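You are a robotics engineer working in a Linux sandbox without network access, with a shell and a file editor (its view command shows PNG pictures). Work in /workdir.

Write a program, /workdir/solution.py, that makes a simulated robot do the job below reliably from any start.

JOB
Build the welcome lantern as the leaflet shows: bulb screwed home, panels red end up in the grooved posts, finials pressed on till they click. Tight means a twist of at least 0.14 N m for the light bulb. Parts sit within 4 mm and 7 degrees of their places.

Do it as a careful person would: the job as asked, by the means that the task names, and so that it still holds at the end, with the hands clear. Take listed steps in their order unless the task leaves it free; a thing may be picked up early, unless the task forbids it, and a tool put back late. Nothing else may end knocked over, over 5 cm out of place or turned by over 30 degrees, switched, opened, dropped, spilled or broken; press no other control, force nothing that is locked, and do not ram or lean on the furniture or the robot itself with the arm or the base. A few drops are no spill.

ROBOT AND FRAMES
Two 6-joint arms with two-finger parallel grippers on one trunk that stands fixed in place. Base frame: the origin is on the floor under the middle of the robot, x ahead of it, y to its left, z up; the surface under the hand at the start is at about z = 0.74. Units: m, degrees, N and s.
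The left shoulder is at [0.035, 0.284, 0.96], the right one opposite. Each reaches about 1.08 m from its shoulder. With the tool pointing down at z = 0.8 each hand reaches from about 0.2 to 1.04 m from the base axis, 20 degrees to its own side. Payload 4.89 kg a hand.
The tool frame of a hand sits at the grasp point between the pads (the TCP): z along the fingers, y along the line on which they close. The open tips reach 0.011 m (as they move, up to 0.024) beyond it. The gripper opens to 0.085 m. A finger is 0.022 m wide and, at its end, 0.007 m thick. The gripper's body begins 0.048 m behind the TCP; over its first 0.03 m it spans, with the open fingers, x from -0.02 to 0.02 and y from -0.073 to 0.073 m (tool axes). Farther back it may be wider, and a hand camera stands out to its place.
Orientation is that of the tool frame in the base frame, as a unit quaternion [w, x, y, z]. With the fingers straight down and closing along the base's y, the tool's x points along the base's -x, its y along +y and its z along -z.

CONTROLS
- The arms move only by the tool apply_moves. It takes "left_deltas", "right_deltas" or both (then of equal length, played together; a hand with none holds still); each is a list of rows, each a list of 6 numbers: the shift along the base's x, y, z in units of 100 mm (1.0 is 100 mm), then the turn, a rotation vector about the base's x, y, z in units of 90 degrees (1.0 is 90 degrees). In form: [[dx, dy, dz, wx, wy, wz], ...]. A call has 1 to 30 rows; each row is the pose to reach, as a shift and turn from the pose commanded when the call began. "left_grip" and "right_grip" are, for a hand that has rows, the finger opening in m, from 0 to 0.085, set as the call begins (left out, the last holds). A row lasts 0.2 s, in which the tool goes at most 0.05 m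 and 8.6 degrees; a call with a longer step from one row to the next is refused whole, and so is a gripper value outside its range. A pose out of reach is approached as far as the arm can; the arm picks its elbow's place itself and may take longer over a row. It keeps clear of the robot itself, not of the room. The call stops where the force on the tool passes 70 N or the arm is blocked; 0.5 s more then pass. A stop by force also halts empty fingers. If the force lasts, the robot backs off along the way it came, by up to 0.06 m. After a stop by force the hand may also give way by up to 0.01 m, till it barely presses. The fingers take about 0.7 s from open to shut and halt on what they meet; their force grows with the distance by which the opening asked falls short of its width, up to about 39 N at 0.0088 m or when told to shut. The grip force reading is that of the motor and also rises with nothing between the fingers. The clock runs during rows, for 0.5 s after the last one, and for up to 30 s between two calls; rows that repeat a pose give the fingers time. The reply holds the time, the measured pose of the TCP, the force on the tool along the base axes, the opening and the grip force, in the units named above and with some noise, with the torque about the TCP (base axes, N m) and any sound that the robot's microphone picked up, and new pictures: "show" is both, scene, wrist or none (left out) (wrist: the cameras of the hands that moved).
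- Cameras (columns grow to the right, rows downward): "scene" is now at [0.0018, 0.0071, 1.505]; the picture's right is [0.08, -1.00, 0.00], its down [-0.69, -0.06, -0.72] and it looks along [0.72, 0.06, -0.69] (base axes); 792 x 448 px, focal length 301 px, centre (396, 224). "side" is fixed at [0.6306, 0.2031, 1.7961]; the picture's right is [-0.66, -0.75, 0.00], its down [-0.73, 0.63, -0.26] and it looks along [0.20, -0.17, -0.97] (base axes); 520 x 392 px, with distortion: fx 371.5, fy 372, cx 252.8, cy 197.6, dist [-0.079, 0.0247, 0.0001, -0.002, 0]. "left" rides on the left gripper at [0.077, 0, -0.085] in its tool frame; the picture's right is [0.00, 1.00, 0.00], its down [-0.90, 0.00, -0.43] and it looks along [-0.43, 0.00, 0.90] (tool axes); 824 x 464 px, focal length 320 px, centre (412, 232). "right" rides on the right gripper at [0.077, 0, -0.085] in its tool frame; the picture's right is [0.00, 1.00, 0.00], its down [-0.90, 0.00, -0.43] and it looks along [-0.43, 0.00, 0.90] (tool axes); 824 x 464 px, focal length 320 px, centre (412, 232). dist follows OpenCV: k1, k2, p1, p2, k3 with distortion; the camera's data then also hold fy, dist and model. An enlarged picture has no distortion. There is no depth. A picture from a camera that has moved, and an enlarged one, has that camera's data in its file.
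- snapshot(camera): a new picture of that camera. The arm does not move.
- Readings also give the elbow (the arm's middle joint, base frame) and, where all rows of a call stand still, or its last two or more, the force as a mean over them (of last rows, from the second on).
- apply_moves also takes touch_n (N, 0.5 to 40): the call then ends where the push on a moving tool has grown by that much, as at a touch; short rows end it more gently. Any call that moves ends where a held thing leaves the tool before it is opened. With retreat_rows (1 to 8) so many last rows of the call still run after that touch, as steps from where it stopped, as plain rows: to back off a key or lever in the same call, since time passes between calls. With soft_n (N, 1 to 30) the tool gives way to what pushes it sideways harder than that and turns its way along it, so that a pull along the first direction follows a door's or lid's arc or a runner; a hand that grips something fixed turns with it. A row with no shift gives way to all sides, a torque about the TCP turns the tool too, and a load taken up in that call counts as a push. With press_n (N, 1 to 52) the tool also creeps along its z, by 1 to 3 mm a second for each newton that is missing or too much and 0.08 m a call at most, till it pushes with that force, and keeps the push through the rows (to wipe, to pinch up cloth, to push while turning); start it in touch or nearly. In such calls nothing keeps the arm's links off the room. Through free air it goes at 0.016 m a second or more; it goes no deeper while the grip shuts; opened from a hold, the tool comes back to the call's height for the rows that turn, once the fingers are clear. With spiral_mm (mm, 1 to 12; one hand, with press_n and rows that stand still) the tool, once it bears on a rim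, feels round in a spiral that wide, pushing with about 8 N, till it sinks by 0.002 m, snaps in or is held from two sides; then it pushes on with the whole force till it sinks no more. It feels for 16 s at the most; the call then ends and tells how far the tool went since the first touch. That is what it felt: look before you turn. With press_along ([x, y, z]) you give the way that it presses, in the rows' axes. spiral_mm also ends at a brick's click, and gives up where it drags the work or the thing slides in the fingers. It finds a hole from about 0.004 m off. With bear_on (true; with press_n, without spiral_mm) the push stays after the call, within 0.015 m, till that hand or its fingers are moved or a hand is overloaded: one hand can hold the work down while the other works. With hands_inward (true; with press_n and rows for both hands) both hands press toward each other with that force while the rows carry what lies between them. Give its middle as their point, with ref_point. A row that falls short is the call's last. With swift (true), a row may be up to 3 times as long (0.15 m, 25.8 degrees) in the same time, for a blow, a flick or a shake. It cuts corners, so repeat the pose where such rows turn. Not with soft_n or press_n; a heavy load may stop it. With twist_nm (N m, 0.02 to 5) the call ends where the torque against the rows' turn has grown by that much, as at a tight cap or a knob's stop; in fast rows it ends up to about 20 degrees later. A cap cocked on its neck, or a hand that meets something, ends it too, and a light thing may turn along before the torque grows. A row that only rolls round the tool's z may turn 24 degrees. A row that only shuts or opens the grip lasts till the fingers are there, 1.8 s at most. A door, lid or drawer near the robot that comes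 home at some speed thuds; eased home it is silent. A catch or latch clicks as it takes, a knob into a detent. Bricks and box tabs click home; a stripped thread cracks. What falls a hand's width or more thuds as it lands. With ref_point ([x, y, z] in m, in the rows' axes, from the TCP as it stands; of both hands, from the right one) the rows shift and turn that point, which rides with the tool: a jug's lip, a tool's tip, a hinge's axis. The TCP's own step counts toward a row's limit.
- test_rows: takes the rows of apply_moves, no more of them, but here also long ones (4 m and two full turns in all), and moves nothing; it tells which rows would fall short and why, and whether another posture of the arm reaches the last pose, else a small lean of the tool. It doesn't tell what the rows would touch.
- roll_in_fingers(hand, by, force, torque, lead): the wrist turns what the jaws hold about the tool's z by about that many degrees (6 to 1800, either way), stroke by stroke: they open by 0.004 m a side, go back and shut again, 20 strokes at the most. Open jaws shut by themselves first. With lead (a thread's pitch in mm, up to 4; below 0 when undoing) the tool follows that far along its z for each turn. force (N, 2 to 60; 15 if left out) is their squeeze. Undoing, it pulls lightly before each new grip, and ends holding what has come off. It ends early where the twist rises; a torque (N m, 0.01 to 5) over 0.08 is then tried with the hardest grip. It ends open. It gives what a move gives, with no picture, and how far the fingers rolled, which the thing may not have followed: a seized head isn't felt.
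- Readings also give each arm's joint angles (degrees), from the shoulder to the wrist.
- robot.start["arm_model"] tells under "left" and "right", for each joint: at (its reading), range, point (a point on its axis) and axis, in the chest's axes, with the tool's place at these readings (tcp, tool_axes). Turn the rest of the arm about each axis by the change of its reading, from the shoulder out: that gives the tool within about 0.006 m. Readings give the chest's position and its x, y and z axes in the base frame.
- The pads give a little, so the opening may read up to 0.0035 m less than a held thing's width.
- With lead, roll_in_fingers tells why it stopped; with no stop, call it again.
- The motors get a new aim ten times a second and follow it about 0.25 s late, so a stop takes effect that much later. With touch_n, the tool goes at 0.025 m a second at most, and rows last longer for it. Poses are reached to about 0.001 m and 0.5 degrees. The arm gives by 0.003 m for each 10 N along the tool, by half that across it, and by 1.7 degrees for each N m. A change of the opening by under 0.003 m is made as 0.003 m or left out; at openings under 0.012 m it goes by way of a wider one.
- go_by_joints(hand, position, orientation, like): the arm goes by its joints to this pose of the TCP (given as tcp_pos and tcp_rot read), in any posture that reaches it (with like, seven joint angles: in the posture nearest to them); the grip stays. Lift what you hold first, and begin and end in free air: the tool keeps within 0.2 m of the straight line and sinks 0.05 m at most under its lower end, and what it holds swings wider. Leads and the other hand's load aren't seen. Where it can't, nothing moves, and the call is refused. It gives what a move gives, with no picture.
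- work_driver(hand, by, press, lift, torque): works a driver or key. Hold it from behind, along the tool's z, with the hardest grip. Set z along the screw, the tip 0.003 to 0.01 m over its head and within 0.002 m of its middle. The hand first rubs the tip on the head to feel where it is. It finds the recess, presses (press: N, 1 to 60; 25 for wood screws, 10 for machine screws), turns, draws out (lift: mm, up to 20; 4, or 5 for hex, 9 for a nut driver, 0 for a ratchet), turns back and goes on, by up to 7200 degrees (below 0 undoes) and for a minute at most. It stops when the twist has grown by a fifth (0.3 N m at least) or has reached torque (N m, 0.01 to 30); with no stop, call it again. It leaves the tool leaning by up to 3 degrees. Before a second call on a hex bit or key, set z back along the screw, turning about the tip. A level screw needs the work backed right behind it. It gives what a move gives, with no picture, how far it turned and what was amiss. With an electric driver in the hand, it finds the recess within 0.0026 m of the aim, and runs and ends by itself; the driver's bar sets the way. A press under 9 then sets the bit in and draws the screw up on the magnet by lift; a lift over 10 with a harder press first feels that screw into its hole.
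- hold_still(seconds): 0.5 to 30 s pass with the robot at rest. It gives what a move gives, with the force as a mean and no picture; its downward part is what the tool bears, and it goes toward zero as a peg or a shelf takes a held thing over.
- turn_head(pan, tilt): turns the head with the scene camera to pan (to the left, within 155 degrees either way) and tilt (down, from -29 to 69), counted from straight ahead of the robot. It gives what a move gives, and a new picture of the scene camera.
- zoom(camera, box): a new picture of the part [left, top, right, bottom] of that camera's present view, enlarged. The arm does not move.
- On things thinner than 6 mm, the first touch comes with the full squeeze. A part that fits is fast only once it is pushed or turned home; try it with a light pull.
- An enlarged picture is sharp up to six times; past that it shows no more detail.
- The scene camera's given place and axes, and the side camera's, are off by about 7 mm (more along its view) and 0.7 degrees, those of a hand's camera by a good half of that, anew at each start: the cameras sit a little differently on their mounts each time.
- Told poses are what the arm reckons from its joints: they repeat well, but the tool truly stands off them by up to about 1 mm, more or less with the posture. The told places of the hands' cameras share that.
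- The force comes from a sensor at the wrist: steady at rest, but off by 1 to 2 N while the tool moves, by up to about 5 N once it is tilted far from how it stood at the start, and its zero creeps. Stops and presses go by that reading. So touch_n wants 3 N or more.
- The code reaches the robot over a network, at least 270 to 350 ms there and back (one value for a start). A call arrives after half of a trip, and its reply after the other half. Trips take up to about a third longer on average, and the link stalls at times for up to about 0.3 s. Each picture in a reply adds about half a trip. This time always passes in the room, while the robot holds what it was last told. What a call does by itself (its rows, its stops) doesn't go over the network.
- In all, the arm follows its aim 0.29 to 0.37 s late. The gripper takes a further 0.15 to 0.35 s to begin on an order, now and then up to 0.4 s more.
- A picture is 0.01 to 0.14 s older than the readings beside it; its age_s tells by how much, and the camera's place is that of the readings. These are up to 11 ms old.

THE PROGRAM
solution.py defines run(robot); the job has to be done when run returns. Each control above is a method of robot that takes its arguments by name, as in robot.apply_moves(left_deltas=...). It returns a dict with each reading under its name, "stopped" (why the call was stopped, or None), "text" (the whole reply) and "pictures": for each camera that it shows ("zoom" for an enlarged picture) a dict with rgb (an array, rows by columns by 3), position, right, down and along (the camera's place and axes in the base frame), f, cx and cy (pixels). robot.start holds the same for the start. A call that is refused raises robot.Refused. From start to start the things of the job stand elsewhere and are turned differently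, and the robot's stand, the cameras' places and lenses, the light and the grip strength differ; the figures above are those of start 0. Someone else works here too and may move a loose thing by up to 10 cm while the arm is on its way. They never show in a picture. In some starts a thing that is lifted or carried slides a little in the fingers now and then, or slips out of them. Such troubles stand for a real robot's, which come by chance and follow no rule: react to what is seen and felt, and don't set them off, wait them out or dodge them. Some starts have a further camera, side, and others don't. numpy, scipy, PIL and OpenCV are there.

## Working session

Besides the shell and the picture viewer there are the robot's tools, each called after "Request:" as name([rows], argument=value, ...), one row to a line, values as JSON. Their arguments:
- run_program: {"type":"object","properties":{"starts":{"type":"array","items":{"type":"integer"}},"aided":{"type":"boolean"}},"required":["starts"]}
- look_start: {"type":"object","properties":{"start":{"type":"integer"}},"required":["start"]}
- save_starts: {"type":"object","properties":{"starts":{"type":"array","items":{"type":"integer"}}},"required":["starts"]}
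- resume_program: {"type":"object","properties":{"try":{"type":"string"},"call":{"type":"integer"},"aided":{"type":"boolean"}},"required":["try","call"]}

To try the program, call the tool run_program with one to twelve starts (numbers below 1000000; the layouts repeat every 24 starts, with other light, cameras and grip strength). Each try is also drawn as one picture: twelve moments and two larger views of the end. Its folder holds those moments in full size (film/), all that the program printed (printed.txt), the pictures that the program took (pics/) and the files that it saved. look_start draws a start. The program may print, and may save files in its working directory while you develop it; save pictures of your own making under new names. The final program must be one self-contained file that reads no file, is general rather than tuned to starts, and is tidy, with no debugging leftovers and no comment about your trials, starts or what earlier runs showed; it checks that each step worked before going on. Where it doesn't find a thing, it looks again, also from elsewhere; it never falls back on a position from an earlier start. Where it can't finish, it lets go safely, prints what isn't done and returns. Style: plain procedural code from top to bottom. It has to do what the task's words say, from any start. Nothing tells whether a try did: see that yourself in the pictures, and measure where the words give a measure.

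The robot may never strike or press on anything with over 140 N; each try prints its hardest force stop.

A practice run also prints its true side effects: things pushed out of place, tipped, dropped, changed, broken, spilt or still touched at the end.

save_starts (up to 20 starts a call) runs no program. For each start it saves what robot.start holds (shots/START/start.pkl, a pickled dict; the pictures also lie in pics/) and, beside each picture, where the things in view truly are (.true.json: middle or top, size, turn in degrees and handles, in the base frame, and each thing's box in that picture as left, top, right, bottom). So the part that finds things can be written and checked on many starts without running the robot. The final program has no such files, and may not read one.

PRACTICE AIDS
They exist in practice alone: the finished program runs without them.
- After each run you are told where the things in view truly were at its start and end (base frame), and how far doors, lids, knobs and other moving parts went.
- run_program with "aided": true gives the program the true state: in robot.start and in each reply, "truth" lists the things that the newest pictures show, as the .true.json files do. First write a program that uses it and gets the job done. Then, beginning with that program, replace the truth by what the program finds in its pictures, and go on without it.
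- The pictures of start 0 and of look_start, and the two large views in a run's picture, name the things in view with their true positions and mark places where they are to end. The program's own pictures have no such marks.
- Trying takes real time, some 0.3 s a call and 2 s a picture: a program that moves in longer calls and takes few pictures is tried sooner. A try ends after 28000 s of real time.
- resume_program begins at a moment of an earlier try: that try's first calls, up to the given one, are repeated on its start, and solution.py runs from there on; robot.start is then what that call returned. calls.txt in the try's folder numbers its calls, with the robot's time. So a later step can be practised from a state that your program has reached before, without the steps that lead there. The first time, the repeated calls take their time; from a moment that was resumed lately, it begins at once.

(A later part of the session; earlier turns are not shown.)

```bash
cd /workdir && cat dev/p1_core.py
```

```text
"""Builds the welcome lantern: ring, bulb, posts, panels, top frame, finials.

Poses are 4 x 4 matrices in the base frame; lengths are in metres, angles in degrees.
"""
import itertools

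import cv2
import numpy as np
from scipy.optimize import least_squares
from scipy.spatial.transform import Rotation

TABLE = 0.74
X, Y, Z = np.eye(3)
SIDE = {"left": 1, "right": -1}
OTHER = {"left": "right", "right": "left"}

# Arm: upper arm, forearm, sideways offset of the wrist, wrist link, wrist to TCP.
UPPER_ARM, FOREARM, WRIST_OFFSET, WRIST_LINK, TOOL = 0.425, 0.392, 0.134, 0.1, 0.242
ARM_SPAN = 0.808

# What is known at the moment: the robot, its newest readings, the things and what the hands hold.
now = {}
things = {}
mounted = {}
held = {}


class Trouble(Exception):
    """A step did not work out."""


# ---------------------------------------------------------------- poses

def unit(v):
    return v / (np.linalg.norm(v, axis=-1, keepdims=True) + 1e-12)


def shift(x=0.0, y=0.0, z=0.0):
    T = np.eye(4)
    T[:3, 3] = x, y, z
    return T


def turn(axis, degrees=1.0):
    T = np.eye(4)
    T[:3, :3] = Rotation.from_rotvec(np.asarray(axis, float) * degrees, degrees=True).as_matrix()
    return T


def at(point, T):
    """The orientation of T, put at this point."""
    T = T.copy()
    T[..., :3, 3] = point
    return T


def apply(T, points):
    return np.asarray(points, float) @ T[:3, :3].T + T[:3, 3]


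def difference(A, B):
    """Shift and rotation vector (degrees) that lead from pose A to pose B."""
    return B[:3, 3] - A[:3, 3], Rotation.from_matrix(B[:3, :3] @ A[:3, :3].T).as_rotvec(degrees=True)


def apart(A, B):
    return tuple(np.linalg.norm(v) for v in difference(A, B))


def heading(v):
    return np.degrees(np.arctan2(v[1], v[0]))


def lean(T):
    """Angle between the z axis of T and the upright."""
    return np.degrees(np.arccos(np.clip(T[..., 2, 2], -1, 1)))


def wrap(angle, period=360):
    return (angle + period / 2) % period - period / 2


DOWN = turn(Y, 180)
inv = np.linalg.inv


def pointing(yaw=0.0, tilt=0.0):
    """Fingers down, then leaning by tilt toward the heading yaw; with tilt > 0 the camera is on the low side."""
    return turn(Z, yaw) @ turn(Y, -tilt) @ DOWN


# ---------------------------------------------------------------- arm model

def shoulder(hand):
    return np.array([0.06, 0.42 * SIDE[hand], 0.96])


def posture(hand, T):
    """Arm postures for tool poses: pan, reach and height of the forearm's end, dip, swing and roll of the wrist."""
    T = np.reshape(T, (-1, 4, 4))
    wrist = T[:, :3, 3] - TOOL * T[:, :3, 2] - shoulder(hand)
    radius = np.maximum(np.hypot(wrist[:, 0], wrist[:, 1]), WRIST_OFFSET)
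    pan = np.arctan2(wrist[:, 1], wrist[:, 0]) + SIDE[hand] * np.arcsin(WRIST_OFFSET / radius)
    M = Rotation.from_euler("z", -pan[:, None]).as_matrix() @ T[:, :3, :3] @ DOWN[:3, :3]
    dip = np.arctan2(M[:, 0, 2], M[:, 2, 2])
    swing = np.arcsin(np.clip(-M[:, 1, 2], -1, 1))
    roll = np.arctan2(M[:, 1, 0], M[:, 1, 1])
    reach = np.sqrt(radius ** 2 - WRIST_OFFSET ** 2) - WRIST_LINK * np.cos(dip)
    return np.stack([pan, reach, wrist[:, 2] + WRIST_LINK * np.sin(dip), dip, swing, roll], 1)


def within_reach(Q, span=ARM_SPAN):
    stretch = np.hypot(Q[:, 1], Q[:, 2])
    dip, swing, roll = np.degrees(Q[:, 3:]).T
    return (stretch < span) & (Q[:, 1] > 0.2) & (dip > -100) & (dip < 70) & (abs(swing) < 66) & (abs(roll) < 168)


def arm_links(hand, Q):
    """Tool poses for postures, and points along the forearm and the wrist."""
    pan, reach, height, dip = Q[:, 0:1], Q[:, 1:2], Q[:, 2:3], Q[:, 3:4]
    out = np.cos(pan) * X + np.sin(pan) * Y
    inward = SIDE[hand] * (np.sin(pan) * X - np.cos(pan) * Y)
    stretch = np.minimum(np.hypot(reach, height), UPPER_ARM + FOREARM)
    raised = np.arctan2(height, reach) + np.arccos(
        np.clip((stretch ** 2 + UPPER_ARM ** 2 - FOREARM ** 2) / (2 * stretch * UPPER_ARM), -1, 1))
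    elbow = shoulder(hand) + UPPER_ARM * (np.cos(raised) * out + np.sin(raised) * Z)
    end = shoulder(hand) + reach * out + height * Z
    bend = end + WRIST_OFFSET * inward
    wrist = bend + WRIST_LINK * (np.cos(dip) * out - np.sin(dip) * Z)
    T = np.tile(np.eye(4), (len(Q), 1, 1))
    T[:, :3, :3] = (Rotation.from_euler("z", pan) * Rotation.from_euler("YXZ", Q[:, 3:])).as_matrix() @ DOWN[:3, :3]
    T[:, :3, 3] = wrist + TOOL * T[:, :3, 2]
    points = [elbow + (end - elbow) * k for k in (0.2, 0.4, 0.6, 0.8, 1)]
    return T, np.stack(points + [(end + bend) / 2, bend, 1.2 * bend - 0.2 * wrist, wrist], 1)


def fingertip(width):
    """How far the fingers reach beyond the TCP at this opening."""
    return np.sqrt(0.0575 ** 2 - (width / 2 - 0.0055) ** 2) - 0.033


def gripper_balls(width):
    """The gripper and its camera as balls (x, y, z, radius) in the tool frame."""
    tip, y = fingertip(width), width / 2
    half = [(0.0075, y + 0.0035, tip - d, 0.0035) for d in (0.006, 0.013, 0.02, 0.027, 0.034)]
    half += [(0.003, y + 0.0035, tip - 0.0035, 0.0035), (0.01, y + 0.001, tip - 0.001, 0.0014),
             (0.01, y + 0.006, tip - 0.001, 0.0014), (0.002, y + 0.007, tip - 0.018, 0.006),
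             (0.002, y + 0.008, tip - 0.03, 0.007), (0.007, y + 0.008, tip - 0.044, 0.012),
             (0.006, y + 0.023, tip - 0.051, 0.009), (0.004, y / 2 + 0.037, -0.055, 0.014),
             (0.002, y / 4 + 0.043, -0.075, 0.018), (0, 0.015, -0.068, 0.02)]
    balls = [(a * x, b * y, z, r) for x, y, z, r in half for a in (-1, 1) for b in (-1, 1)]
    balls += [(0, 0, z, 0.042) for z in (-0.108, -0.14, -0.17, -0.2)] + [(0, 0, -0.26, 0.05)]
    return np.array(balls + [(0.081, 0, -0.095, 0.027), (0.058, 0, -0.12, 0.02)])


# ---------------------------------------------------------------- the things' bulk

# Boxes (middle, half size) in each kind's own frame. Origins: base and frame, middle of the top face;
# ring and finial, middle of the underside; bulb, middle of the globe; post and panel, middle of the top
# of the body; racks and leaflet, on the table. The z axis is the one that points up in the lantern.
BULK = {
    "base": [((0, 0, -0.015), (0.075, 0.075, 0.015)), ((0, 0, 0.013), (0.0145, 0.0145, 0.013))],
    "ring": [((0, 0, 0.007), (0.024, 0.024, 0.007))],
    "bulb": [((0, 0, 0), (0.019, 0.019, 0.02)), ((0, 0, -0.035), (0.01, 0.01, 0.015))],
    "post": [((0, 0, -0.065), (0.01, 0.01, 0.065)), ((0, 0, -0.137), (0.007, 0.007, 0.008)),
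             ((0, 0, 0.009), (0.0036, 0.0036, 0.009))],
    "panel": [((0, 0, -0.064), (0.049, 0.002, 0.064))],
    "frame": [((0, 0, -0.004), (0.075, 0.075, 0.004))],
    "finial": [((0, 0, 0.012), (0.0085, 0.0085, 0.012))],
    "post rack": [((0, 0, 0.011), (0.035, 0.125, 0.011))],
    "panel rack": [((0, 0, 0.01), (0.06, 0.1, 0.01))],
    "spacer": [((0, 0, 0.006), (0.07, 0.07, 0.006))],
    "leaflet": [((0.1, 0, 0.15), (0.1, 0.21, 0.15))],
}


WIDTH = {"base": 0.029, "ring": 0.052, "bulb": 0.041, "post": 0.02, "panel": 0.004, "frame": 0.033, "finial": 0.0185}


def kind_of(name):
    return name.rstrip("0123456789 ")


def bulk_balls(name, T):
    """Points on a thing's boxes as small balls, placed by T."""
    points = []
    for middle, half in BULK[kind_of(name)]:
        steps = [np.linspace(-h, h, int(h / 0.012) + 2) for h in half]
        points += [np.add(middle, p) for p in itertools.product(*steps)]
    return np.c_[apply(T, points), np.zeros(len(points))]


def distance_to_things(points, ignore=(), table=True):
    """Distance of each point from the nearest thing that is not ignored."""
    gap = points[..., 2] - TABLE if table else np.full(points.shape[:-1], 1.0)
    for name, T in things.items():
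        if name not in ignore:
            local = (points - T[:3, 3]) @ T[:3, :3]
            for middle, half in BULK[kind_of(name)]:
                beyond = abs(local - middle) - half
                gap = np.minimum(gap, np.linalg.norm(np.maximum(beyond, 0), axis=-1) + np.minimum(beyond.max(-1), 0))
    return gap


def parked(hand):
    return at((0.42, 0.58 * SIDE[hand], 1.1), pointing())


def arm_balls(hand, T, width=0.085):
    """The whole arm as balls in the base frame, with its tool at T."""
    balls, links = gripper_balls(width), arm_links(hand, posture(hand, T))[1][0]
    return np.vstack([np.c_[apply(T, balls[:, :3]), balls[:, 3]], np.c_[links, np.full(len(links), 0.06)]])


def clearance(hand, Q, width, ignore=(), load=None, table=True, other=None):
    """For each posture, the room left round the arm, the gripper and the load (balls in the tool frame).

    The other arm counts where it is now, or with its tool at the pose given.
    """
    T, links = arm_links(hand, Q)
    balls = gripper_balls(width) if load is None else np.vstack([gripper_balls(width), load])
    centres = np.concatenate([balls[:, :3] @ T[:, :3, :3].transpose(0, 2, 1) + T[:, None, :3, 3], links], 1)
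    radii = np.r_[balls[:, 3], np.full(links.shape[1], 0.07)]
    room = (distance_to_things(centres, ignore, table) - radii).min(1)
    arm = arm_balls(OTHER[hand], tool(OTHER[hand]) if other is None else other)
    arm, stout = arm[arm[:, 3] > 0.011], radii > 0.011
    between = np.linalg.norm(centres[:, stout, None] - arm[:, :3], axis=-1) - radii[stout, None] - arm[:, 3]
    return np.minimum(room, between.min((1, 2)) - 0.025)


# ---------------------------------------------------------------- moving

def call(control, **arguments):
    """Uses one of the robot's controls and keeps its readings."""
    try:
        reply = getattr(now["robot"], control)(**arguments)
    except now["robot"].Refused as refusal:
        raise Trouble(f"{control} was refused: {refusal}") from refusal
    now.update(reply)
    return reply


def tool(hand):
    w, x, y, z = now[hand + "_tcp_rot"]
    T = shift(*now[hand + "_tcp_pos"])
    T[:3, :3] = Rotation.from_quat([x, y, z, w]).as_matrix()
    return T


def opening(hand):
    return float(now[hand + "_width"])


def force(hand):
    return np.array(now[hand + "_force"], float)


def play(hand, poses, grip=None, **options):
    """Runs through these poses, one a row. Returns why the robot stopped early, or None."""
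    for first in range(0, len(poses), 30):
        start = tool(hand)
        steps = [difference(start, T) for T in poses[first:first + 30]]
        arguments = {hand + "_deltas": [[float(v) for v in np.r_[d * 10, w / 90]] for d, w in steps]}
        if grip is not None and first == 0:
            arguments[hand + "_grip"] = float(grip)
        stopped = call("apply_moves", **arguments, **options)["stopped"]
        if hand in held and ("left the tool" in (stopped or "") or opening(hand) < WIDTH[kind_of(held[hand][0])] / 2):
            raise Trouble(f"the {kind_of(held.pop(hand)[0])} slipped out of the fingers")
        if stopped:
            return stopped
    return None


def straight(hand, goal, step=0.02, rest=1, grip=None, **options):
    """A straight move with rows of at most that length, then some rows of rest."""
    start = tool(hand)
    d, w = difference(start, goal)
    n = int(max(np.linalg.norm(d) / step, np.linalg.norm(w) / 6)) + 1
    poses = [at(start[:3, 3] + d * k / n, turn(w, k / n) @ start) for k in range(1, n + 1)]
    return play(hand, poses + [goal] * rest, grip, **options)


def settle(hand, goal):
    """Takes up what the arm still lacks of a pose in free air."""
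    for _ in range(3):
        distance, angle = apart(tool(hand), goal)
        if distance < 0.0003 and angle < 0.15:
            return
        straight(hand, goal)


def set_grip(hand, width):
    play(hand, [tool(hand)] * 4, width)


def route(hand, goal, width):
    """Postures along a free way to the goal: straight if it can be, else raised and drawn in."""
    first, last = posture(hand, tool(hand))[0], posture(hand, goal)[0]
    load = bulk_balls(*held[hand]) if hand in held else None
    ends = clearance(hand, np.array([first, last]), width, load=load)

    def via(q, rise, back):
        height = min(q[2] + rise, 0.6)
        return np.r_[q[0], min(max(q[1] - back, 0.25), np.sqrt(ARM_SPAN ** 2 - height ** 2)), height, q[3:]]

    rises = (0, 0.04, 0.09, 0.15, 0.23, 0.32)
    ways = sorted(itertools.product(rises, rises, (0, 0.12)), key=sum)
    best = (-1.0, None)
    for up, over, back in ways:
        corners = [first, via(first, up, 0), via(first, up, back), via(last, over, back), via(last, over, 0), last]
        Q = np.vstack([np.linspace(a, b, int(np.max(abs(b - a) * [70, 100, 100, 25, 25, 15])) + 2)[1:]
                       for a, b in zip(corners, corners[1:])])
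        path = arm_links(hand, Q)[0][:, :3, 3]
        wanted = np.minimum(ends[0] + 0.3 * np.linalg.norm(path - tool(hand)[:3, 3], axis=1),
                            ends[1] + 0.3 * np.linalg.norm(path - goal[:3, 3], axis=1))
        room = clearance(hand, Q, width, load=load)
        spare = (room - np.minimum(wanted - 0.003, 0.03)).min()
        if spare >= 0:
            return Q
        if spare > best[0] and room.min() > min(0.008, ends.min() - 0.001):
            best = (spare, Q)
    if best[1] is None:
        raise Trouble("no free way for the " + hand + " hand")
    return best[1]


def travel(hand, goal, grip=None, step=0.036):
    """Takes the hand through free air to a pose."""
    if not within_reach(posture(hand, goal), ARM_SPAN + 0.005)[0]:
        raise Trouble("a pose is out of reach")
    poses = np.concatenate([[tool(hand)], arm_links(hand, route(hand, goal, max(opening(hand), grip or 0)))[0]])
    pieces = [difference(A, B) for A, B in zip(poses, poses[1:])]
    clock = np.cumsum([0] + [max(np.linalg.norm(d) / step, np.linalg.norm(w) / 7.5, 1e-6) for d, w in pieces])
    ease = [0.3, 0.9] if clock[-1] > 2 else []
    times = np.linspace(sum(ease[1:]), clock[-1] - sum(ease[1:]), int(clock[-1] - 2 * sum(ease[1:])) + 2)[1:]
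    rows = []
    for t in ease + list(times) + [clock[-1] - e for e in ease[:1]]:
        k = min(np.searchsorted(clock, t, side="right"), len(pieces)) - 1
        part = (t - clock[k]) / (clock[k + 1] - clock[k])
        rows.append(at(poses[k][:3, 3] + pieces[k][0] * part, turn(pieces[k][1], part) @ poses[k]))
    stopped = play(hand, rows + [goal] * 2, grip)
    distance, angle = apart(tool(hand), goal)
    if stopped or distance > 0.008 or angle > 3:
        raise Trouble(f"the {hand} hand did not arrive: {stopped}")


def park(hand):
    if apart(tool(hand), parked(hand))[0] > 0.02:
        travel(hand, parked(hand))
```

```bash
cd /workdir && cat dev/p2_vision.py
```

```text
# ---------------------------------------------------------------- the parts' shapes

def circle(radius, z, x=0.0, y=0.0, n=24):
    angles = np.arange(n) * 2 * np.pi / n
    return np.c_[x + radius * np.cos(angles), y + radius * np.sin(angles), np.full(n, z)]


def oblong(a, b, z, x=0.0, y=0.0):
    return np.array([(x + a, y + b, z), (x - a, y + b, z), (x - a, y - b, z), (x + a, y - b, z)])


def grooved(z):
    corners = [(-10, -10), (10, -10), (10, -3), (5, -3), (5, 3), (10, 3),
               (10, 10), (3, 10), (3, 5), (-3, 5), (-3, 10), (-10, 10)]
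    return np.array([(x, y, z) for x, y in corners])


def lathe(profile):
    return [circle(radius, z) for z, radius in profile]


def shape(solids, rims=()):
    """Faces and edges of solids (stacks of outlines, bottom first) and of flat rims, all given in mm.

    An edge is its two ends and the normals of the two faces that meet in it.
    """
    faces, normals, edges = [], [], []
    for outlines in solids:
        V = np.array([outlines[0] * Z] + list(outlines) + [outlines[-1] * Z]) / 1000
        W = np.roll(V, -1, 1)
        N = unit(np.cross(W[1:] - V[:-1], V[1:] - W[:-1]))
        N[0], N[-1] = -Z, Z
        faces.append(np.stack([V[:-1], W[:-1], W[1:], V[1:]], 2).reshape(-1, 4, 3))
        normals.append(N.reshape(-1, 3))
        edges.append(np.stack([V[1:-1], W[1:-1], N[:-1], N[1:]], 2).reshape(-1, 4, 3))
        edges.append(np.stack([V[1:-2], V[2:-1], np.roll(N, 1, 1)[1:-1], N[1:-1]], 2).reshape(-1, 4, 3))
    for outline, normal in rims:
        n = np.tile(normal, (len(outline), 1))
        edges.append(np.stack([outline / 1000, np.roll(outline, -1, 0) / 1000, n, 0 * n], 1))
    return {"faces": np.vstack(faces), "normals": np.vstack(normals), "edges": np.vstack(edges)}


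CORNERS = [(55, 55), (-55, 55), (-55, -55), (55, -55)]
GLOBE = [(20.5 * np.sin(a), 20.5 * np.cos(a)) for a in np.radians(np.arange(-30, 90, 14))]
SHAPES = {
    "base": shape([[oblong(75, 75, -30), oblong(75, 75, 0)], lathe([(0, 14.5), (26, 14.5)])],
                  [(oblong(7.25, 7.25, 0, x, y), Z) for x, y in CORNERS]),
    "ring": shape([lathe([(0, 26), (14, 26)])], [(circle(15.5, 14), Z)]),
    "bulb": shape([lathe([(-49.5, 4), (-47, 6.7), (-33.5, 6.9)]),
                   lathe([(-33.5, 10.3), (-25.5, 11.7), (-11.2, 18)] + GLOBE)]),
    "post": shape([[oblong(7, 7, -144), oblong(7, 7, -130)], [grooved(-130), grooved(0)],
                   lathe([(0, 3.6), (16, 3.6), (17.5, 2.4)])]),
    "panel": shape([[oblong(49, 2, -128), oblong(49, 2, 0)]]),
    "frame": shape([[oblong(75, 75, -8), oblong(75, 75, 0)]],
                   [(oblong(42, 42, 0), Z)] + [(circle(4.7, 0, x, y, 8), Z) for x, y in CORNERS]),
    "finial": shape([lathe([(0, 8.4), (11, 8.4), (14.2, 9.35), (20, 8.45), (25.1, 1.9)])]),
    "post rack": shape([[oblong(35, 125, 0), oblong(35, 125, 22)]]),
    "panel rack": shape([[oblong(60, 100, 0), oblong(60, 100, 20)]]),
    "leaflet": shape([[oblong(0.5, 210, 2), oblong(0.5, 210, 302)]]),
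}


# ---------------------------------------------------------------- pictures

HAND_CAMERA = at((0.077, 0, -0.085), turn(Y, -25.47) @ turn(Z, 90))
mount_error = {hand: np.eye(4) for hand in SIDE}


def camera_at(hand, T, width=0.085):
    """The hand's camera with the tool at T, and all that may get in its way."""
    own = gripper_balls(width)[:-7]
    other = arm_balls(OTHER[hand], tool(OTHER[hand]), opening(OTHER[hand]))
    return {"hand": hand, "tool": T, "told": T @ HAND_CAMERA, "pose": T @ HAND_CAMERA @ mount_error[hand],
            "f": 320.4, "centre": np.array([412.0, 232.0]), "size": np.array([824, 464]),
            "robot": np.vstack([np.c_[apply(T, own[:, :3]), own[:, 3]], other]),
            "around": dict(things, **{name: tool(h) @ grip for h, (name, grip) in held.items()})}


def view_of(hand, picture):
    told = shift(*picture["position"])
    told[:3, :3] = Rotation.from_matrix(np.array([picture["right"], picture["down"], picture["along"]]).T).as_matrix()
    rgb = np.asarray(picture["rgb"], np.float32)
    return dict(camera_at(hand, tool(hand), opening(hand)), told=told, pose=told @ mount_error[hand], f=picture["f"],
                centre=np.array([picture["cx"], picture["cy"]], float), size=np.array(rgb.shape[1::-1]),
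                rgb=rgb, tone=np.sqrt(cv2.GaussianBlur(rgb, (0, 0), 0.8)))


def project(view, points):
    local = (points - view["pose"][:3, 3]) @ view["pose"][:3, :3]
    return view["centre"] + view["f"] * local[..., :2] / np.maximum(local[..., 2:], 0.01)


def onto_level(view, pixels, z):
    """Where the rays through these pixels meet the level z."""
    pixels = np.asarray(pixels, float)
    rays = np.concatenate([(pixels - view["centre"]) / view["f"], np.ones(pixels.shape[:-1] + (1,))], -1)
    rays = rays @ view["pose"][:3, :3].T
    return view["pose"][:3, 3] + rays * (z - view["pose"][2, 3]) / np.minimum(rays[..., 2:], -0.05)


def take_picture(hand, points=None, margin=0.015):
    """A picture of the hand's camera: whole, or enlarged to these points and a margin round them."""
    if points is None:
        return view_of(hand, call("snapshot", camera=hand)["pictures"][hand])
    camera = camera_at(hand, tool(hand))
    size = camera["size"]
    pixels = project(camera, np.vstack([points + margin * d for d in np.vstack([np.eye(3), -np.eye(3)])]))
    low, high = np.clip(pixels.min(0), 0, size), np.clip(pixels.max(0), 0, size)
    half = size / 2 * np.clip(((high - low) / size).max(), 1 / 5, 0.98)
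    middle = np.clip((low + high) / 2, half, size - half)
    box = [float(v) for v in np.r_[middle - half, middle + half]]
    return view_of(hand, call("zoom", camera=hand, box=box)["pictures"]["zoom"])


def sample(image, pixels):
    pixels = (np.asarray(pixels) - 0.5).astype(np.float32)
    return cv2.remap(image, pixels[..., 0], pixels[..., 1], cv2.INTER_LINEAR, borderMode=cv2.BORDER_REPLICATE)


def behind_robot(view, points):
    eye = view["pose"][:3, 3]
    centres = view["robot"][:, :3] - eye
    along = unit(points - eye) @ centres.T
    near = (centres ** 2).sum(1) - along ** 2 < (view["robot"][:, 3] + 0.0008) ** 2
    return (near & (along > 0) & (along < np.linalg.norm(points - eye, axis=1)[:, None])).any(1)


def behind_part(view, points, name, T):
    model = SHAPES[kind_of(name)]
    faces, normals = apply(T, model["faces"]), model["normals"] @ T[:3, :3].T
    front = ((view["pose"][:3, 3] - faces[:, 0]) * normals).sum(1) > 0
    faces, normals = faces[front], normals[front]
    corners = project(view, faces)
    sides = np.roll(corners, -1, 1) - corners
    offsets = project(view, points)[:, None, None] - corners
    inside = (sides[..., 0] * offsets[..., 1] - sides[..., 1] * offsets[..., 0] <= 0).all(2)
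    return (inside & (points @ normals.T - (faces[:, 0] * normals).sum(1) < -0.0008)).any(1)


def hidden(view, points, name=None, T=None):
    """Which points lie behind the gripper, the known things, or the named part at T."""
    behind = behind_robot(view, points)
    eye = view["pose"][:3, 3]
    rays = unit(points - eye)
    for other, U in dict(view["around"], **({name: T} if name else {})).items():
        if kind_of(other) in SHAPES:
            vertices = SHAPES[kind_of(other)]["edges"][:, 0]
            centre = (vertices.max(0) + vertices.min(0)) / 2
            near = np.linalg.norm(np.cross(apply(U, centre) - eye, rays), axis=1)
            near = ~behind & (near < np.linalg.norm(vertices - centre, axis=1).max())
            if near.any():
                behind[near] = behind_part(view, points[near], other, U)
    return behind


def outline(view, name, T, count=220):
    """Points on the part's visible edges and the edges' directions, in the part's own frame."""
    a, b, n1, n2 = SHAPES[kind_of(name)]["edges"].transpose(1, 0, 2)
    eye = apply(inv(T), view["pose"][:3, 3]) - (a + b) / 2
    front1, front2 = (eye * n1).sum(1) > 0, (eye * n2).sum(1) > 0
    crease = ((n1 * n2).sum(1) < 0.3) & (kind_of(name) not in ("finial", "bulb"))
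    shown = (front1 != front2) | (crease & front1)
    a, b = a[shown], b[shown]
    ends = np.cumsum(np.linalg.norm(project(view, apply(T, a)) - project(view, apply(T, b)), axis=1) ** 0.85)
    marks = (np.arange(count) + 0.5) / count * ends[-1]
    k = np.searchsorted(ends, marks)
    part = (ends[k] - marks) / np.diff(ends, prepend=0)[k]
    points = a[k] + (b - a)[k] * (0.04 + 0.92 * part[:, None])
    world = apply(T, points)
    pixels = project(view, world)
    seen = ((pixels > 3) & (pixels < view["size"] - 3)).all(1) & ~hidden(view, world, name, T)
    return points[seen], unit(b - a)[k][seen]


def across(view, T, points, directions):
    """Pixels of outline points and the picture's directions across the outline there."""
    pixels = project(view, apply(T, points))
    along = unit(project(view, apply(T, points + 1e-4 * directions)) - pixels)
    return pixels, along[:, ::-1] * [-1, 1]


# ---------------------------------------------------------------- fitting shapes to pictures

def contrast_gain(name):
    """The factor that makes a clear edge of this part rise by about 1 a pixel."""
    return {"bulb": 8, "finial": 4}.get(kind_of(name), 3)


def nearest_edges(image, pixels, normals, radius):
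    """The strongest edge across the outline near each pixel, and its strength."""
    steps = np.arange(-radius - 1, radius + 2)
    line = pixels[:, None] + normals[:, None] * steps[:, None]
    along = (normals[:, ::-1] * [-1, 1])[:, None]
    profile = sum(sample(image, line + along * k) for k in (-3, -1.5, 0, 1.5, 3)) / 5
    slope = np.linalg.norm(np.gradient(profile, axis=1), axis=2)
    peaks = (slope[:, 1:-1] >= slope[:, :-2]) & (slope[:, 1:-1] >= slope[:, 2:])
    k = np.argmax(peaks * (np.sqrt(slope) * np.exp(-0.5 * (steps / radius) ** 2))[:, 1:-1], 1) + 1
    rows = np.arange(len(k))
    before, peak, after = slope[rows, k - 1], slope[rows, k], slope[rows, k + 1]
    offset = steps[k] + np.clip(0.5 * (before - after) / np.minimum(before - 2 * peak + after, -1e-6), -1, 1)
    return pixels + normals * offset[:, None], peak * peaks.any(1)


def nudge(values):
    return at(values[:3], turn(values[3:6]))


def adjust(names, views, posed, spread, radii):
    """Finds the values that lay the outlines of the named parts on the edges in the pictures.

    posed(values) gives poses by name, and the views, for these values; spread tells how far each may stray.
    Returns the values and, for each part, the share of its outline that lies on an edge.
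    """
    spread = np.array(spread, float)
    free = np.diag(spread)[spread > 0]
    x, shares = np.zeros(len(free)), dict.fromkeys(names, 0.0)
    for radius in radii:
        poses, cameras = posed(x @ free)
        found = []
        for (k, camera), name in itertools.product(enumerate(cameras), names):
            points, directions = outline(dict(camera, around=dict(camera["around"], **poses)), name, poses[name])
            if len(points) > 10:
                pixels, normals = across(camera, poses[name], points, directions)
                edges, strength = nearest_edges(views[k]["tone"], pixels, normals, radius)
                found.append((k, name, points, normals, edges, strength * contrast_gain(name)))
        if not found:
            return x @ free, dict.fromkeys(names, 0.0)
        clear = np.clip(np.concatenate([f[5] for f in found]) * 2.5 - 0.5, 0, 1)

        def misses(x):
            poses, cameras = posed(x @ free)
            return np.concatenate([((project(cameras[k], apply(poses[name], points)) - edges) * normals).sum(1)
                                   for k, name, points, normals, edges, _ in found])

        for _ in range(3):
            e = misses(x)
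            J = np.stack([(misses(x + d) - e) / 1e-4 for d in 1e-4 * np.eye(len(x))], 1)
            weights = clear / (1 + (e / max(0.6, radius / 4)) ** 2) ** 1.5
            x = x - np.linalg.solve(J.T @ (J * weights[:, None]) + 4 * np.eye(len(x)), J.T @ (weights * e) + 4 * x)
        on_edge, owners = clear * np.exp(-0.5 * (misses(x) / 1.3) ** 2), np.concatenate([[f[1]] * len(f[2]) for f in found])
        shares = {name: on_edge[owners == name].sum() / ((owners == name).sum() + 5) for name in names}
    return x @ free, shares


def refine(name, T, views, axes, spread, radii=(7, 4, 3, 3)):
    """Fits a part's pose, which may shift along and turn about the given axes by about spread."""
    F = at(T[:3, 3], axes)
    rest = inv(F) @ T
    values, shares = adjust([name], views, lambda v: ({name: F @ nudge(v) @ rest}, views), spread, radii)
    return F @ nudge(values) @ rest, shares[name]


def edge_maps(view, name):
    """For eight directions, at a third of the picture's size, how clearly an edge runs across them."""
    key = ("edge maps", contrast_gain(name))
    if key not in view:
        image = cv2.GaussianBlur(view["tone"] * contrast_gain(name), (0, 0), 1.0)
        gy, gx = np.gradient(image, axis=(0, 1))
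        xx, xy, yy = [cv2.GaussianBlur(p.sum(2), (0, 0), 1.8)[1::3, 1::3] for p in (gx * gx, gx * gy, gy * gy)]
        angles = 2 * np.pi * np.arange(8)[:, None, None] / 8
        aligned = ((xx - yy) * np.cos(angles) + 2 * xy * np.sin(angles)) / (xx + yy + 0.03)
        view[key] = (np.maximum(aligned, 0) ** 2 * np.tanh(2.5 * np.sqrt(xx + yy))).astype(np.float32)
    return view[key]


def slide_to_match(name, T, view, plane, span):
    """Slides the part's outline over the picture, by up to span along two directions; returns the best pose."""
    points, directions = outline(view, name, T, 130)
    if len(points) < 15:
        return T, 0.0
    pixels, normals = across(view, T, points, directions)
    motion = np.stack([(project(view, apply(T, points) + 1e-3 * d) - pixels) * 1e3 for d in plane], 2)
    counts = np.clip(span * np.linalg.norm(motion, axis=1).mean(0) / 3, 1, 22).astype(int)
    shifts = np.stack(np.meshgrid(*[np.linspace(-span, span, 2 * n + 1) for n in counts])).reshape(2, -1)
    maps = edge_maps(view, name)
    u, v = ((pixels[..., None] + motion @ shifts) / 3).astype(int).transpose(1, 0, 2)
    inside = (u >= 0) & (u < maps.shape[2]) & (v >= 0) & (v < maps.shape[1])
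    bins = np.round(np.arctan2(normals[:, 1], normals[:, 0]) / np.pi * 8).astype(int) % 8
    scores = (maps[bins[:, None], v * inside, u * inside] * inside).mean(0)
    return shift(*(shifts[:, scores.argmax()] @ plane)) @ T, scores.max()


def best_fit(name, guesses, views, axes, spread, plane, span, tries=3):
    """Of several guessed poses, the one that fits the pictures best, refined; and how well it fits."""
    matches = sorted((slide_to_match(name, T, views[0], np.array(plane), span) for T in guesses), key=lambda m: -m[1])
    return max((refine(name, T, views, axes, spread) for T, _ in matches[:tries]), key=lambda fit: fit[1])
```

```bash
cd /workdir && cat dev/p3_looking.py
```

```text
# ---------------------------------------------------------------- looking at one thing

UPRIGHT = np.eye(4)
# How each kind rests on a level top, at heading zero.
RESTING = {
    "base": [shift(z=0.03)],
    "ring": [UPRIGHT, shift(-0.007, 0, 0.026) @ turn(Y, 90)],
    "bulb": [shift(z=0.0205) @ turn(Y, 72)],
    "post": [shift(0.065, 0, 0.01) @ turn(Y, 90)],
    "panel": [shift(0.064, 0, 0.002) @ turn(Y, 90) @ turn(Z, 90)],
    "frame": [shift(z=0.008)],
    "finial": [shift(-0.012, 0, 0.0083) @ turn(Y, 84), UPRIGHT],
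}


def extent(name, T):
    return bulk_balls(name, T)[:, :3]


def middle(name, T):
    return apply(T, BULK[kind_of(name)][0][0])


def viewpoints(hand, point, distance, slants):
    """The hand's camera in all free places from which it faces the point; slants are (tilt, roll) of the tool."""
    for far in (distance, 1.3 * distance, 1.7 * distance):
        back = shift(0.233 * far - 0.077, 0, 0.085 - 0.972 * far)
        poses = np.array([at(point, pointing(yaw, tilt)) @ turn(Z, roll) @ back
                          for tilt, roll in slants for yaw in range(-170, 180, 20)])
        poses = poses[within_reach(posture(hand, poses), ARM_SPAN - 0.01)]
        if len(poses):
            poses = poses[clearance(hand, posture(hand, poses), 0.085) > 0.03]
        if len(poses) > 2:
            break
    if not len(poses):
        raise Trouble("there is no place to look from")
    return [camera_at(hand, T) for T in poses]


def in_sight(camera, name, T):
    """The share of the part's outline that the camera would see."""
    return len(outline(camera, name, T, 40)[0]) / 40


def look_from_elsewhere(hand, name, T, views, slants=((-13, 0), (10, 0), (30, 0)), margin=0.015):
    """A picture of the part from the viewpoint close at hand that adds most to the views taken so far."""
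    point, points = middle(name, T), extent(name, T)

    def merit(camera):
        sight = unit(camera["told"][:3, 3] - point)
        change = [min(np.linalg.norm(sight - unit(v["told"][:3, 3] - point)), 0.6)
                  + min(apart(camera["tool"], v["tool"])[1], 90) / 250 for v in views]
        return min(change, default=sight[2]) + in_sight(camera, name, T) - apart(camera["tool"], tool(hand))[1] / 600

    cameras = viewpoints(hand, point, 0.2 + np.ptp(points, axis=0).max() / 2, slants)
    travel(hand, max(cameras, key=merit)["tool"], 0.085)
    return take_picture(hand, points, margin)


def calibrate(hand):
    """Finds how the hand's camera really sits on its mount, from pictures of the base at differing slants."""
    park(OTHER[hand])
    views, B = [], things["base"]
    for slant in ((0, 0), (35, 0), (30, 90), (35, 180), (30, -90), (20, 0)):
        try:
            view = look_from_elsewhere(hand, "base", B, views, [slant], 0.02)
        except Trouble:
            continue
        view["base"], share = best_fit("base", [turn_about(B, a) for a in (-6, 0, 6)], [view], UPRIGHT,
                                       (0.02, 0.02, 0.008, 1, 1, 8), (X, Y), 0.025)
        note('cal view', hand, view, [("base", view["base"])], share)
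        if share > 0.6:
            views.append(view)
    if len(views) < 4:
        raise Trouble("the base is not where it was seen")

    def posed(values):
        error = nudge(values[:6])
        return ({"base": turn_about(shift(*values[6:8]) @ B, values[8])},
                [dict(view, pose=view["told"] @ error) for view in views])

    spread = np.array([0.005] * 3 + [0.4] * 3 + [0.02, 0.02, 5])

    def misses(x):
        poses, cameras = posed(x * spread)
        return np.concatenate([x] + [(project(camera, extent("base", poses["base"])[::9])
                                      - project(view, extent("base", view["base"])[::9])).ravel()
                                     for camera, view in zip(cameras, views)])

    first = least_squares(misses, np.zeros(9), loss="soft_l1").x * spread
    values, shares = adjust(["base"], views, lambda v: posed(first + v), spread / 3, (5, 3, 3))
    log('calibrated', hand, len(views), (first + values).round(4).tolist(), shares)
    if shares["base"] < 0.65:
        raise Trouble("the pictures of the base do not agree")
    mount_error[hand] = nudge((first + values)[:6])
    things.update(posed(first + values)[0])


def turn_about(T, degrees, point=None):
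    """T, turned about the upright through the point (its own origin if none is given)."""
    point = T[:3, 3] if point is None else point
    return shift(*point) @ turn(Z, degrees) @ shift(*-point) @ T


def place_base(B):
    things["base"] = B
    things.update({name: B @ T for name, (_, T) in mounted.items()})


def groove_marks(view, T):
    """For each of the post's four sides, how much its middle differs from its flanks; nan where it is not seen."""
    marks = []
    eye = view["pose"][:3, 3]
    for side in range(4):
        S = T @ turn(Z, 90 * side)
        strips = [(np.array([(x, 0, 0) for x in (0.0068, 0.0076, 0.0084)]), Z),
                  (np.array([(0.01, 0, z) for z in np.linspace(-0.1, -0.01, 8)]), X)]
        values = []
        for points, normal in strips:
            rows = np.array([apply(S, points + y * Y) for y in (0, -0.0062, 0.0062)])
            pixels = project(view, rows)
            seen = ((pixels > 2) & (pixels < view["size"] - 2)).all((0, 2))
            seen &= ~hidden(view, rows.reshape(-1, 3)).reshape(3, -1).any(0)
            if unit(eye - rows[0, 0]) @ S[:3, :3] @ normal > 0.3 and seen.sum() > 1:
                centre, left, right = sample(view["tone"], pixels)[:, seen]
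                values.append(np.median(np.minimum(np.linalg.norm(centre - left, axis=1), np.linalg.norm(centre - right, axis=1))))
        marks.append(max(values, default=np.nan))
    return marks


def examine(name, views):
    """Measures a loose part anew. In a first view it is sought more widely; later ones are taken together."""
    kind, T = kind_of(name), things[name]
    if len(views) == 1:
        guesses = [turn_about(T, a, middle(name, T)) for a in (0, -5, 5)]
        if kind in ("finial", "bulb"):
            spot = shift(*middle(name, T)[:2], TABLE)
            guesses += [spot @ turn(Z, a) @ R for R in RESTING[kind] for a in range(0, 360 if lean(R) else 1, 12)]
        T, share = best_fit(name, guesses, views, UPRIGHT, (0.004, 0.004, 0, 0, 0, 6), (X, Y), 0.012)
    else:
        T, share = refine(name, T, views, UPRIGHT, (0.002, 0.002, 0.001, 2, 2, 4))
        share = min(share, refine(name, T, views[-1:], UPRIGHT, [0.0003] * 3 + [0] * 3, (3,))[1])
    note('examine ' + name, views[-1]['hand'], views[-1], [(name, T)], share)
    if kind == 'post': log('      grooves', np.round(groove_marks(dict(views[-1], around=dict(views[-1]['around'], **{name: T})), T), 1))
    if share < 0.45:
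        raise Trouble(f"the {kind} is not where it was seen")
    things[name] = T


def watch(hand):
    """Brings the other hand's camera to where it sees the held part, as far as may be along the line of the grip."""
    name, grip = held[hand]
    T = tool(hand) @ grip
    point = (middle(name, T) + things["base"][:3, 3] + 0.05 * Z) / 2

    def merit(camera):
        sight = unit(camera["told"][:3, 3] - middle(name, T))
        squarely = min(abs(sight @ tool(hand)[:3, 1]), 0.4 if kind_of(name) in ("finial", "ring") else 0.7)
        return (squarely + 1.5 * in_sight(camera, name, T) + 0.7 * in_sight(camera, "base", things["base"])
                - 0.1 * strain(OTHER[hand], camera["tool"])[0] - apart(camera["tool"], tool(OTHER[hand]))[1] / 900)

    travel(OTHER[hand], max(viewpoints(OTHER[hand], point, 0.37, ((32, 0), (44, 0), (56, 0))), key=merit)["tool"], 0.085)


def measure_held(hand):
    """Measures, with both hands' cameras, how the part sits in the fingers and where the lantern stands."""
    name, grip = held[hand]
    F, B = tool(hand), things["base"]
    T = F @ grip
    frame = ["base"] + [part for part in mounted if kind_of(part) == "post"]
    lantern = np.vstack([extent(part, things[part]) for part in frame])
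    views = [take_picture(h, points, 0.01) for points in (extent(name, T), lantern) for h in (OTHER[hand], hand)]
    B, share = best_fit("base", [B], views[2:], UPRIGHT, (0.003, 0.003, 0, 0, 0, 3), (X, Y), 0.008)
    if share < 0.45:
        note('lost base', hand, views[2], [("base", B)], share)
        raise Trouble("the base is not where it was seen")
    pivot = F @ shift(z=0.012)
    guesses = [pivot @ turn(Y, a) @ inv(pivot) @ T for a in (0, -3, 3, -7, 7, -12, 12)]
    spread = [0.003, 0.0005, 0.003, 0.5, 3, 0.7]
    found, share = best_fit(name, guesses, views[:2], F, spread, (F[:3, 0], F[:3, 2]), 0.008)

    def posed(values):
        base = turn_about(shift(*values[6:8]) @ B, values[8])
        poses = dict({part: base @ U for part, (_, U) in mounted.items()}, base=base)
        poses[name] = pivot @ nudge(values[:6]) @ inv(pivot) @ found
        return poses, [view if view["hand"] == hand else dict(view, pose=shift(*values[9:]) @ view["pose"])
                       for view in views]

    values, shares = adjust(frame + [name], views, posed, spread + [0.001, 0.001, 1] + [0.0008] * 3, (4, 3))
    poses, cameras = posed(values)
    for camera in cameras[1:]: show(dict(camera, around=dict(camera['around'], **poses)), [(n, poses[n]) for n in [name] + frame], 'held ' + name)
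    note('held ' + name, cameras[0]['hand'], cameras[0], [(n, poses[n]) for n in [name] + frame], shares[name])
    d, w = difference(grip, inv(F) @ poses[name]); log('    in-hand change', (d * 1000).round(1), w.round(1), 'base', fmt(poses['base']), (difference(things['base'], poses['base'])[0] * 1000).round(1), 'cam', (values[9:] * 1000).round(1), {k: round(float(v), 2) for k, v in shares.items()})
    place_base(poses["base"])
    if shares[name] > 0.45:
        held[hand] = (name, inv(F) @ poses[name])
    return shares[name] > 0.45
```

```bash
cd /workdir && cat dev/p5_handling.py
```

```text
# ---------------------------------------------------------------- choosing grips

# For each kind: the point that the pads take, and how far the fingers may reach below it.
GRIP_POINT = {"base": (0, 0, 0.016), "ring": (0, 0, 0.007), "bulb": (0, 0, 0), "post": (0, 0, -0.02),
              "panel": (0, 0, -0.012), "frame": (0, -0.0585, -0.004), "finial": (0, 0, 0.016)}
UNDERREACH = {"base": 0.012, "ring": 0.005, "bulb": 0.013, "post": 0.008, "panel": 0.012, "frame": 0.0032,
              "finial": 0.0078}
# How far a part is lifted to come free, and how high over its place it is lined up.
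LIFT = {"post": 0.025, "panel": 0.025}
HOVER = {"ring": 0.031, "bulb": 0.013, "post": 0.02, "panel": 0.135, "frame": 0.023, "finial": 0.015}
STANDOFF = shift(z=-0.045)
SPINS = [turn(Z, a) for a in range(0, 360, 15)]
QUARTERS = [turn(Z, a) for a in range(0, 360, 90)]
# For each place in the lantern, the poses in which a part may sit there, in the base's own frame.
PLACES = {
    "ring": [SPINS],
    "bulb": [[shift(z=0.068) @ S for S in SPINS]],
    "post": [[Q @ shift(-0.055, -0.055, 0.13)] for Q in QUARTERS],
    "panel": [[Q @ shift(0, -0.055, 0.128) @ S for S in QUARTERS[::2]] for Q in QUARTERS],
    "frame": [[shift(z=0.138) @ Q for Q in QUARTERS]],
    "finial": [[Q @ shift(-0.055, -0.055, 0.138) @ S for S in SPINS] for Q in QUARTERS],
}


def gap_for(name):
    return WIDTH[kind_of(name)] + (0.014 if kind_of(name) in ("finial", "post") else 0.02)


def grips_for(name, T, askew=False):
    """Tool poses that hold the part at T, and a cost for each. With askew it may turn a little in the fingers."""
    kind = kind_of(name)
    tilts = np.arange(-60, 61, 7.5)
    if kind in ("post", "panel", "frame"):
        sides = QUARTERS if kind == "frame" else [UPRIGHT]
        turns = range(0, 360, 90 if kind == "post" else 180)
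        offsets = {"post": (0,), "panel": (0, -0.025, 0.025), "frame": (0, -0.018, 0.018)}[kind]
        choices = [(T @ Q @ shift(x) @ at(GRIP_POINT[kind], pointing(yaw, tilt)), abs(x) * 25 + (tilt / 60) ** 2)
                   for Q in sides for x in offsets for yaw in turns for tilt in tilts]
    else:
        point, axis = apply(T, GRIP_POINT[kind]), T[:3, 2]
        along = heading(axis) if lean(T) > 20 else 0
        choices = [(at(point, pointing(along + yaw, tilt)), 0) for yaw in range(0, 360, 15) for tilt in tilts]
        limit = {"finial": 1.1, "bulb": 0.5}.get(kind, 0.1) if askew else 0.1
        choices = [(G, 2 * abs(G[:3, 1] @ axis)) for G, _ in choices if abs(G[:3, 1] @ axis) < limit]
    grips, costs = map(np.array, zip(*choices))
    lowest = 0.011 * (abs(grips[:, 2, 0]) + abs(grips[:, 2, 2]))
    upward = unit(Z - grips[:, 2:3, 1] * grips[:, :3, 1])
    grips = grips @ shift(z=0.011 - fingertip(WIDTH[kind] - 0.002))
    if kind in ("bulb", "finial") and lean(T) > 30:
        costs = costs + ((grips @ turn(Y, -38))[:, :3, 2] @ T[:3, 2]) ** 4
    grips[:, :3, 3] += upward * np.maximum(lowest - UNDERREACH[kind], 0)[:, None]
    return grips, costs


def strain(hand, T):
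    """How awkward tool poses are for the arm; infinite where they are out of its reach."""
    Q = posture(hand, T)
    stretch, swing, roll = np.hypot(Q[:, 1], Q[:, 2]), np.degrees(abs(Q[:, 4])), np.degrees(abs(Q[:, 5]))
    tilt = lean(np.reshape(T, (-1, 4, 4)) @ DOWN)
    cost = (tilt / 45) ** 2 + (np.maximum(stretch - 0.76, 0) / 0.045) ** 2 + (swing / 70) ** 4 + (roll / 170) ** 4
    return np.where(within_reach(Q) & (tilt < 62), cost, np.inf)


def crowding(hand, T, width, ignore):
    """A cost for how close the hand comes to things at these poses, open and on its way in."""
    room = np.min([clearance(hand, posture(hand, U), width, ignore, table=False, other=parked(OTHER[hand]))
                   for U in (T, T @ shift(z=-0.025))], 0)
    return np.where(room > 0.0008, (np.maximum(0.009 - room, 0) / 0.004) ** 2, np.inf)


def choose(name, goals, hover, askew=False, hands=tuple(SIDE)):
    """The best hand, grip and goal (its index) for taking a part to one of the goals, given as (pose, cost)."""
    kind, best = kind_of(name), (np.inf, None)
    poses, extra = map(np.array, zip(*goals))
    for hand in hands:
        if hand in held:
            grips, costs, T = tool(hand)[None], np.zeros(1), tool(hand) @ held[hand][1]
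        else:
            T = things[name]
            grips, costs = grips_for(name, T, askew)
            costs = costs + strain(hand, grips) + 0.05 * strain(hand, grips @ STANDOFF)
            costs += 0.05 * strain(hand, shift(z=LIFT.get(kind, 0.015)) @ grips)
            costs += 2 * max(-SIDE[hand] * T[1, 3], 0)
            grips, costs = grips[costs < np.inf], costs[costs < np.inf]
            if len(grips):
                costs += crowding(hand, grips, gap_for(name), [name, "spacer"] if kind == "frame" else [name])
        if not (costs < np.inf).any():
            continue
        ends = (poses[None] @ inv(T) @ grips[:, None]).reshape(-1, 4, 4)
        total = (costs[:, None] + extra).ravel() + (strain(hand, ends) + strain(hand, shift(z=hover) @ ends)) / 2
        order = np.argsort(total)
        for batch in np.array_split(order[:min(np.isfinite(total).sum(), 2000)], 10):
            if len(batch) and total[batch[0]] < best[0]:
                cost = total[batch] + crowding(hand, ends[batch], gap_for(name), [name, "base"] if kind == "ring" else [name])
                if cost.min() < best[0]:
                    k = batch[cost.argmin()]
                    best = (cost.min(), (hand, grips[k // len(poses)], k % len(poses)))
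    return best[1]


# ---------------------------------------------------------------- picking up and putting down

def pick_up(hand, name, grip):
    """From the standoff: closes the fingers on the part and lifts it."""
    kind = kind_of(name)
    near = grip @ shift(z=-0.02)
    stopped = straight(hand, near, 0.008, touch_n=6)
    settle(hand, near)
    if stopped or straight(hand, grip, 0.004, touch_n=6):
        straight(hand, grip @ STANDOFF)
        raise Trouble(f"the fingers met something on the way to the {kind}")
    set_grip(hand, 0)
    log('   closed on', name, opening(hand), now[hand + '_grip_force'], force(hand), 'off', (inv(grip) @ tool(hand))[:3, 3].round(4))
    if not 0.6 * WIDTH[kind] < opening(hand) < WIDTH[kind] + (0.008 if kind == "finial" else 0.002):
        set_grip(hand, gap_for(name))
        straight(hand, grip @ STANDOFF)
        raise Trouble(f"the fingers did not close on the {kind}")
    T = things.pop(name)
    held[hand] = (name, shift(*(inv(tool(hand)) @ grip)[:3, 3] * [1, 0, 1]) @ inv(grip) @ T)
    straight(hand, shift(z=LIFT.get(kind, 0.015)) @ tool(hand), 0.006)


def take(name, goals, hover, askew=False):
    """Goes to a part, measures it and picks it up. Returns the hand, or None if no grip leads to a goal."""
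    plan = choose(name, goals(), hover, askew)
    hand = plan[0] if plan else min(SIDE, key=lambda h: np.linalg.norm(things[name][:3, 3] - shoulder(h)))
    for _ in SIDE:
        park(OTHER[hand])
        views = [look_from_elsewhere(hand, name, things[name], [])]
        examine(name, views)
        plan = choose(name, goals(), hover, askew, [hand]) or choose(name, goals(), hover, askew, [OTHER[hand]])
        if plan is None or plan[0] == hand:
            break
        hand = plan[0]
    if plan is None:
        return None
    travel(hand, plan[1] @ STANDOFF, gap_for(name))
    views.append(take_picture(hand, extent(name, things[name]), 0.01))
    examine(name, views)
    grip = min(grips_for(name, things[name], askew)[0], key=lambda G: np.dot(apart(G, plan[1]), (1, 0.002)))
    log('   grip', name, hand, fmt(grip @ DOWN), np.round(apart(grip, plan[1]), 4))
    straight(hand, grip @ STANDOFF)
    pick_up(hand, name, grip)
    return hand


def let_go(hand):
    name, grip = held.pop(hand)
    things[name] = tool(hand) @ grip
    set_grip(hand, gap_for(name))
    straight(hand, tool(hand) @ STANDOFF, 0.008)


def lower(hand, goal):
    """Lowers the hand till it touches; returns how far above the goal that is."""
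    if tool(hand)[2, 3] - goal[2, 3] > 0.035:
        if straight(hand, shift(z=0.01) @ goal, 0.005, rest=0, touch_n=5):
            return tool(hand)[2, 3] - goal[2, 3]
    straight(hand, shift(z=-0.004) @ goal, 0.002, touch_n=4)
    return tool(hand)[2, 3] - goal[2, 3]


def free_spots(name, near, room):
    """Places on the table with that much room round them, nearest to the given point first."""
    grid = np.array([(x, y, TABLE + 0.01) for x in np.arange(0.58, 0.9, 0.01) for y in np.arange(-0.6, 0.61, 0.01)])
    inland = apply(inv(now["table"]), grid)[:, 0] > 0.05
    grid = grid[inland & (distance_to_things(grid, [name], table=False) > room)]
    return sorted(grid * [1, 1, 0] + TABLE * Z, key=lambda p: np.linalg.norm(p[:2] - near[:2]))


def set_down(hand, goals):
    """Puts what the hand holds at one of the goals."""
    name = held[hand][0]
    plan = choose(name, goals, 0.015, hands=[hand])
    if plan is None:
        raise Trouble(f"there is no place to put the {kind_of(name)} down")
    P = goals[plan[2]][0]
    travel(hand, shift(z=0.015) @ P @ inv(held[hand][1]), step=0.02 if name == "base" else 0.036)
    left = lower(hand, P @ inv(held[hand][1]))
    log('   set down', name, fmt(P), 'left', round(left, 4))
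    let_go(hand)
    things[name] = P


def lay_aside(name, avoid=None):
    """Lays a loose part in an open place near the robot, its top toward the nearer shoulder."""
    kind, T = kind_of(name), things[name]
    rest = RESTING[kind][-1 if kind == "finial" and lean(T) < 30 else 0]
    goals = []
    for hand in SIDE:
        spots = free_spots(name, np.array([0.68, 0.3 * SIDE[hand]]), 0.1 if kind == "post" else 0.06)
        spots = [p for p in spots if avoid is None or np.linalg.norm(p[:2] - avoid[:2]) > 0.17]
        for spot in spots[:1]:
            facing = heading(shoulder(hand) - spot)
            goals += [(shift(*spot) @ turn(Z, facing + a) @ rest, bool(lean(rest)) * (a / 35) ** 2) for a in range(-90, 91, 15)]

    def rolled():
        """The goals, rolled about the part's axis as the part lies now."""
        T = things.get(name, tool(hand) @ held[hand][1] if hand in held else None)
        angle = heading(T[2, :2]) - heading(rest[2, :2]) if lean(rest) else 0
        return [(P @ turn(Z, -angle), cost) for P, cost in goals]

    hand = take(name, rolled, 0.015, askew=True)
    if hand is None:
        raise Trouble(f"the {kind} is out of reach")
    set_down(hand, rolled())


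def free_places(kind):
    taken = {slot for name, (slot, _) in mounted.items() if kind_of(name) == kind}
    return [(slot, T) for slot, poses in enumerate(PLACES[kind]) if slot not in taken for T in poses]


def insert(hand, place):
    """Brings the held part to its place in the lantern and lets it go there."""
    name = held[hand][0]
    kind = kind_of(name)

    def goal():
        return things["base"] @ place @ inv(held[hand][1])

    above = shift(z=HOVER[kind])
    travel(hand, shift(z=0.008) @ above @ goal())
    watch(hand)
    for attempt in range(4):
        measure_held(hand)
        straight(hand, above @ goal(), 0.005)
        settle(hand, above @ goal())
        left = lower(hand, goal())
        log('   lowered', name, 'left', round(left, 4), force(hand), 'side', ((tool(hand)[:3, 3] - goal()[:3, 3]) * 1000).round(1))
        if left < {"finial": 0.006}.get(kind, 0.0025):
            let_go(hand)
            return
        straight(hand, shift(z=0.004) @ above @ goal(), 0.005)
    raise Trouble(f"the {kind} does not go into its place")


def mount(name):
    kind = kind_of(name)
    places = free_places(kind)

    def goals():
        return [(things["base"] @ T, 0) for _, T in places]

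    hand = take(name, goals, HOVER[kind])
    if hand is None:
        lay_aside(name, things["base"][:3, 3])
        hand = take(name, goals, HOVER[kind])
    if hand is None:
        raise Trouble(f"no grip takes the {kind} to its place")
    plan = choose(name, goals(), HOVER[kind], hands=[hand])
    if plan is None:
        raise Trouble(f"the {kind} cannot be brought to its place")
    slot, place = places[plan[2]]
    insert(hand, place)
    mounted[name] = (slot, place)
    place_base(things["base"])
    return hand
```

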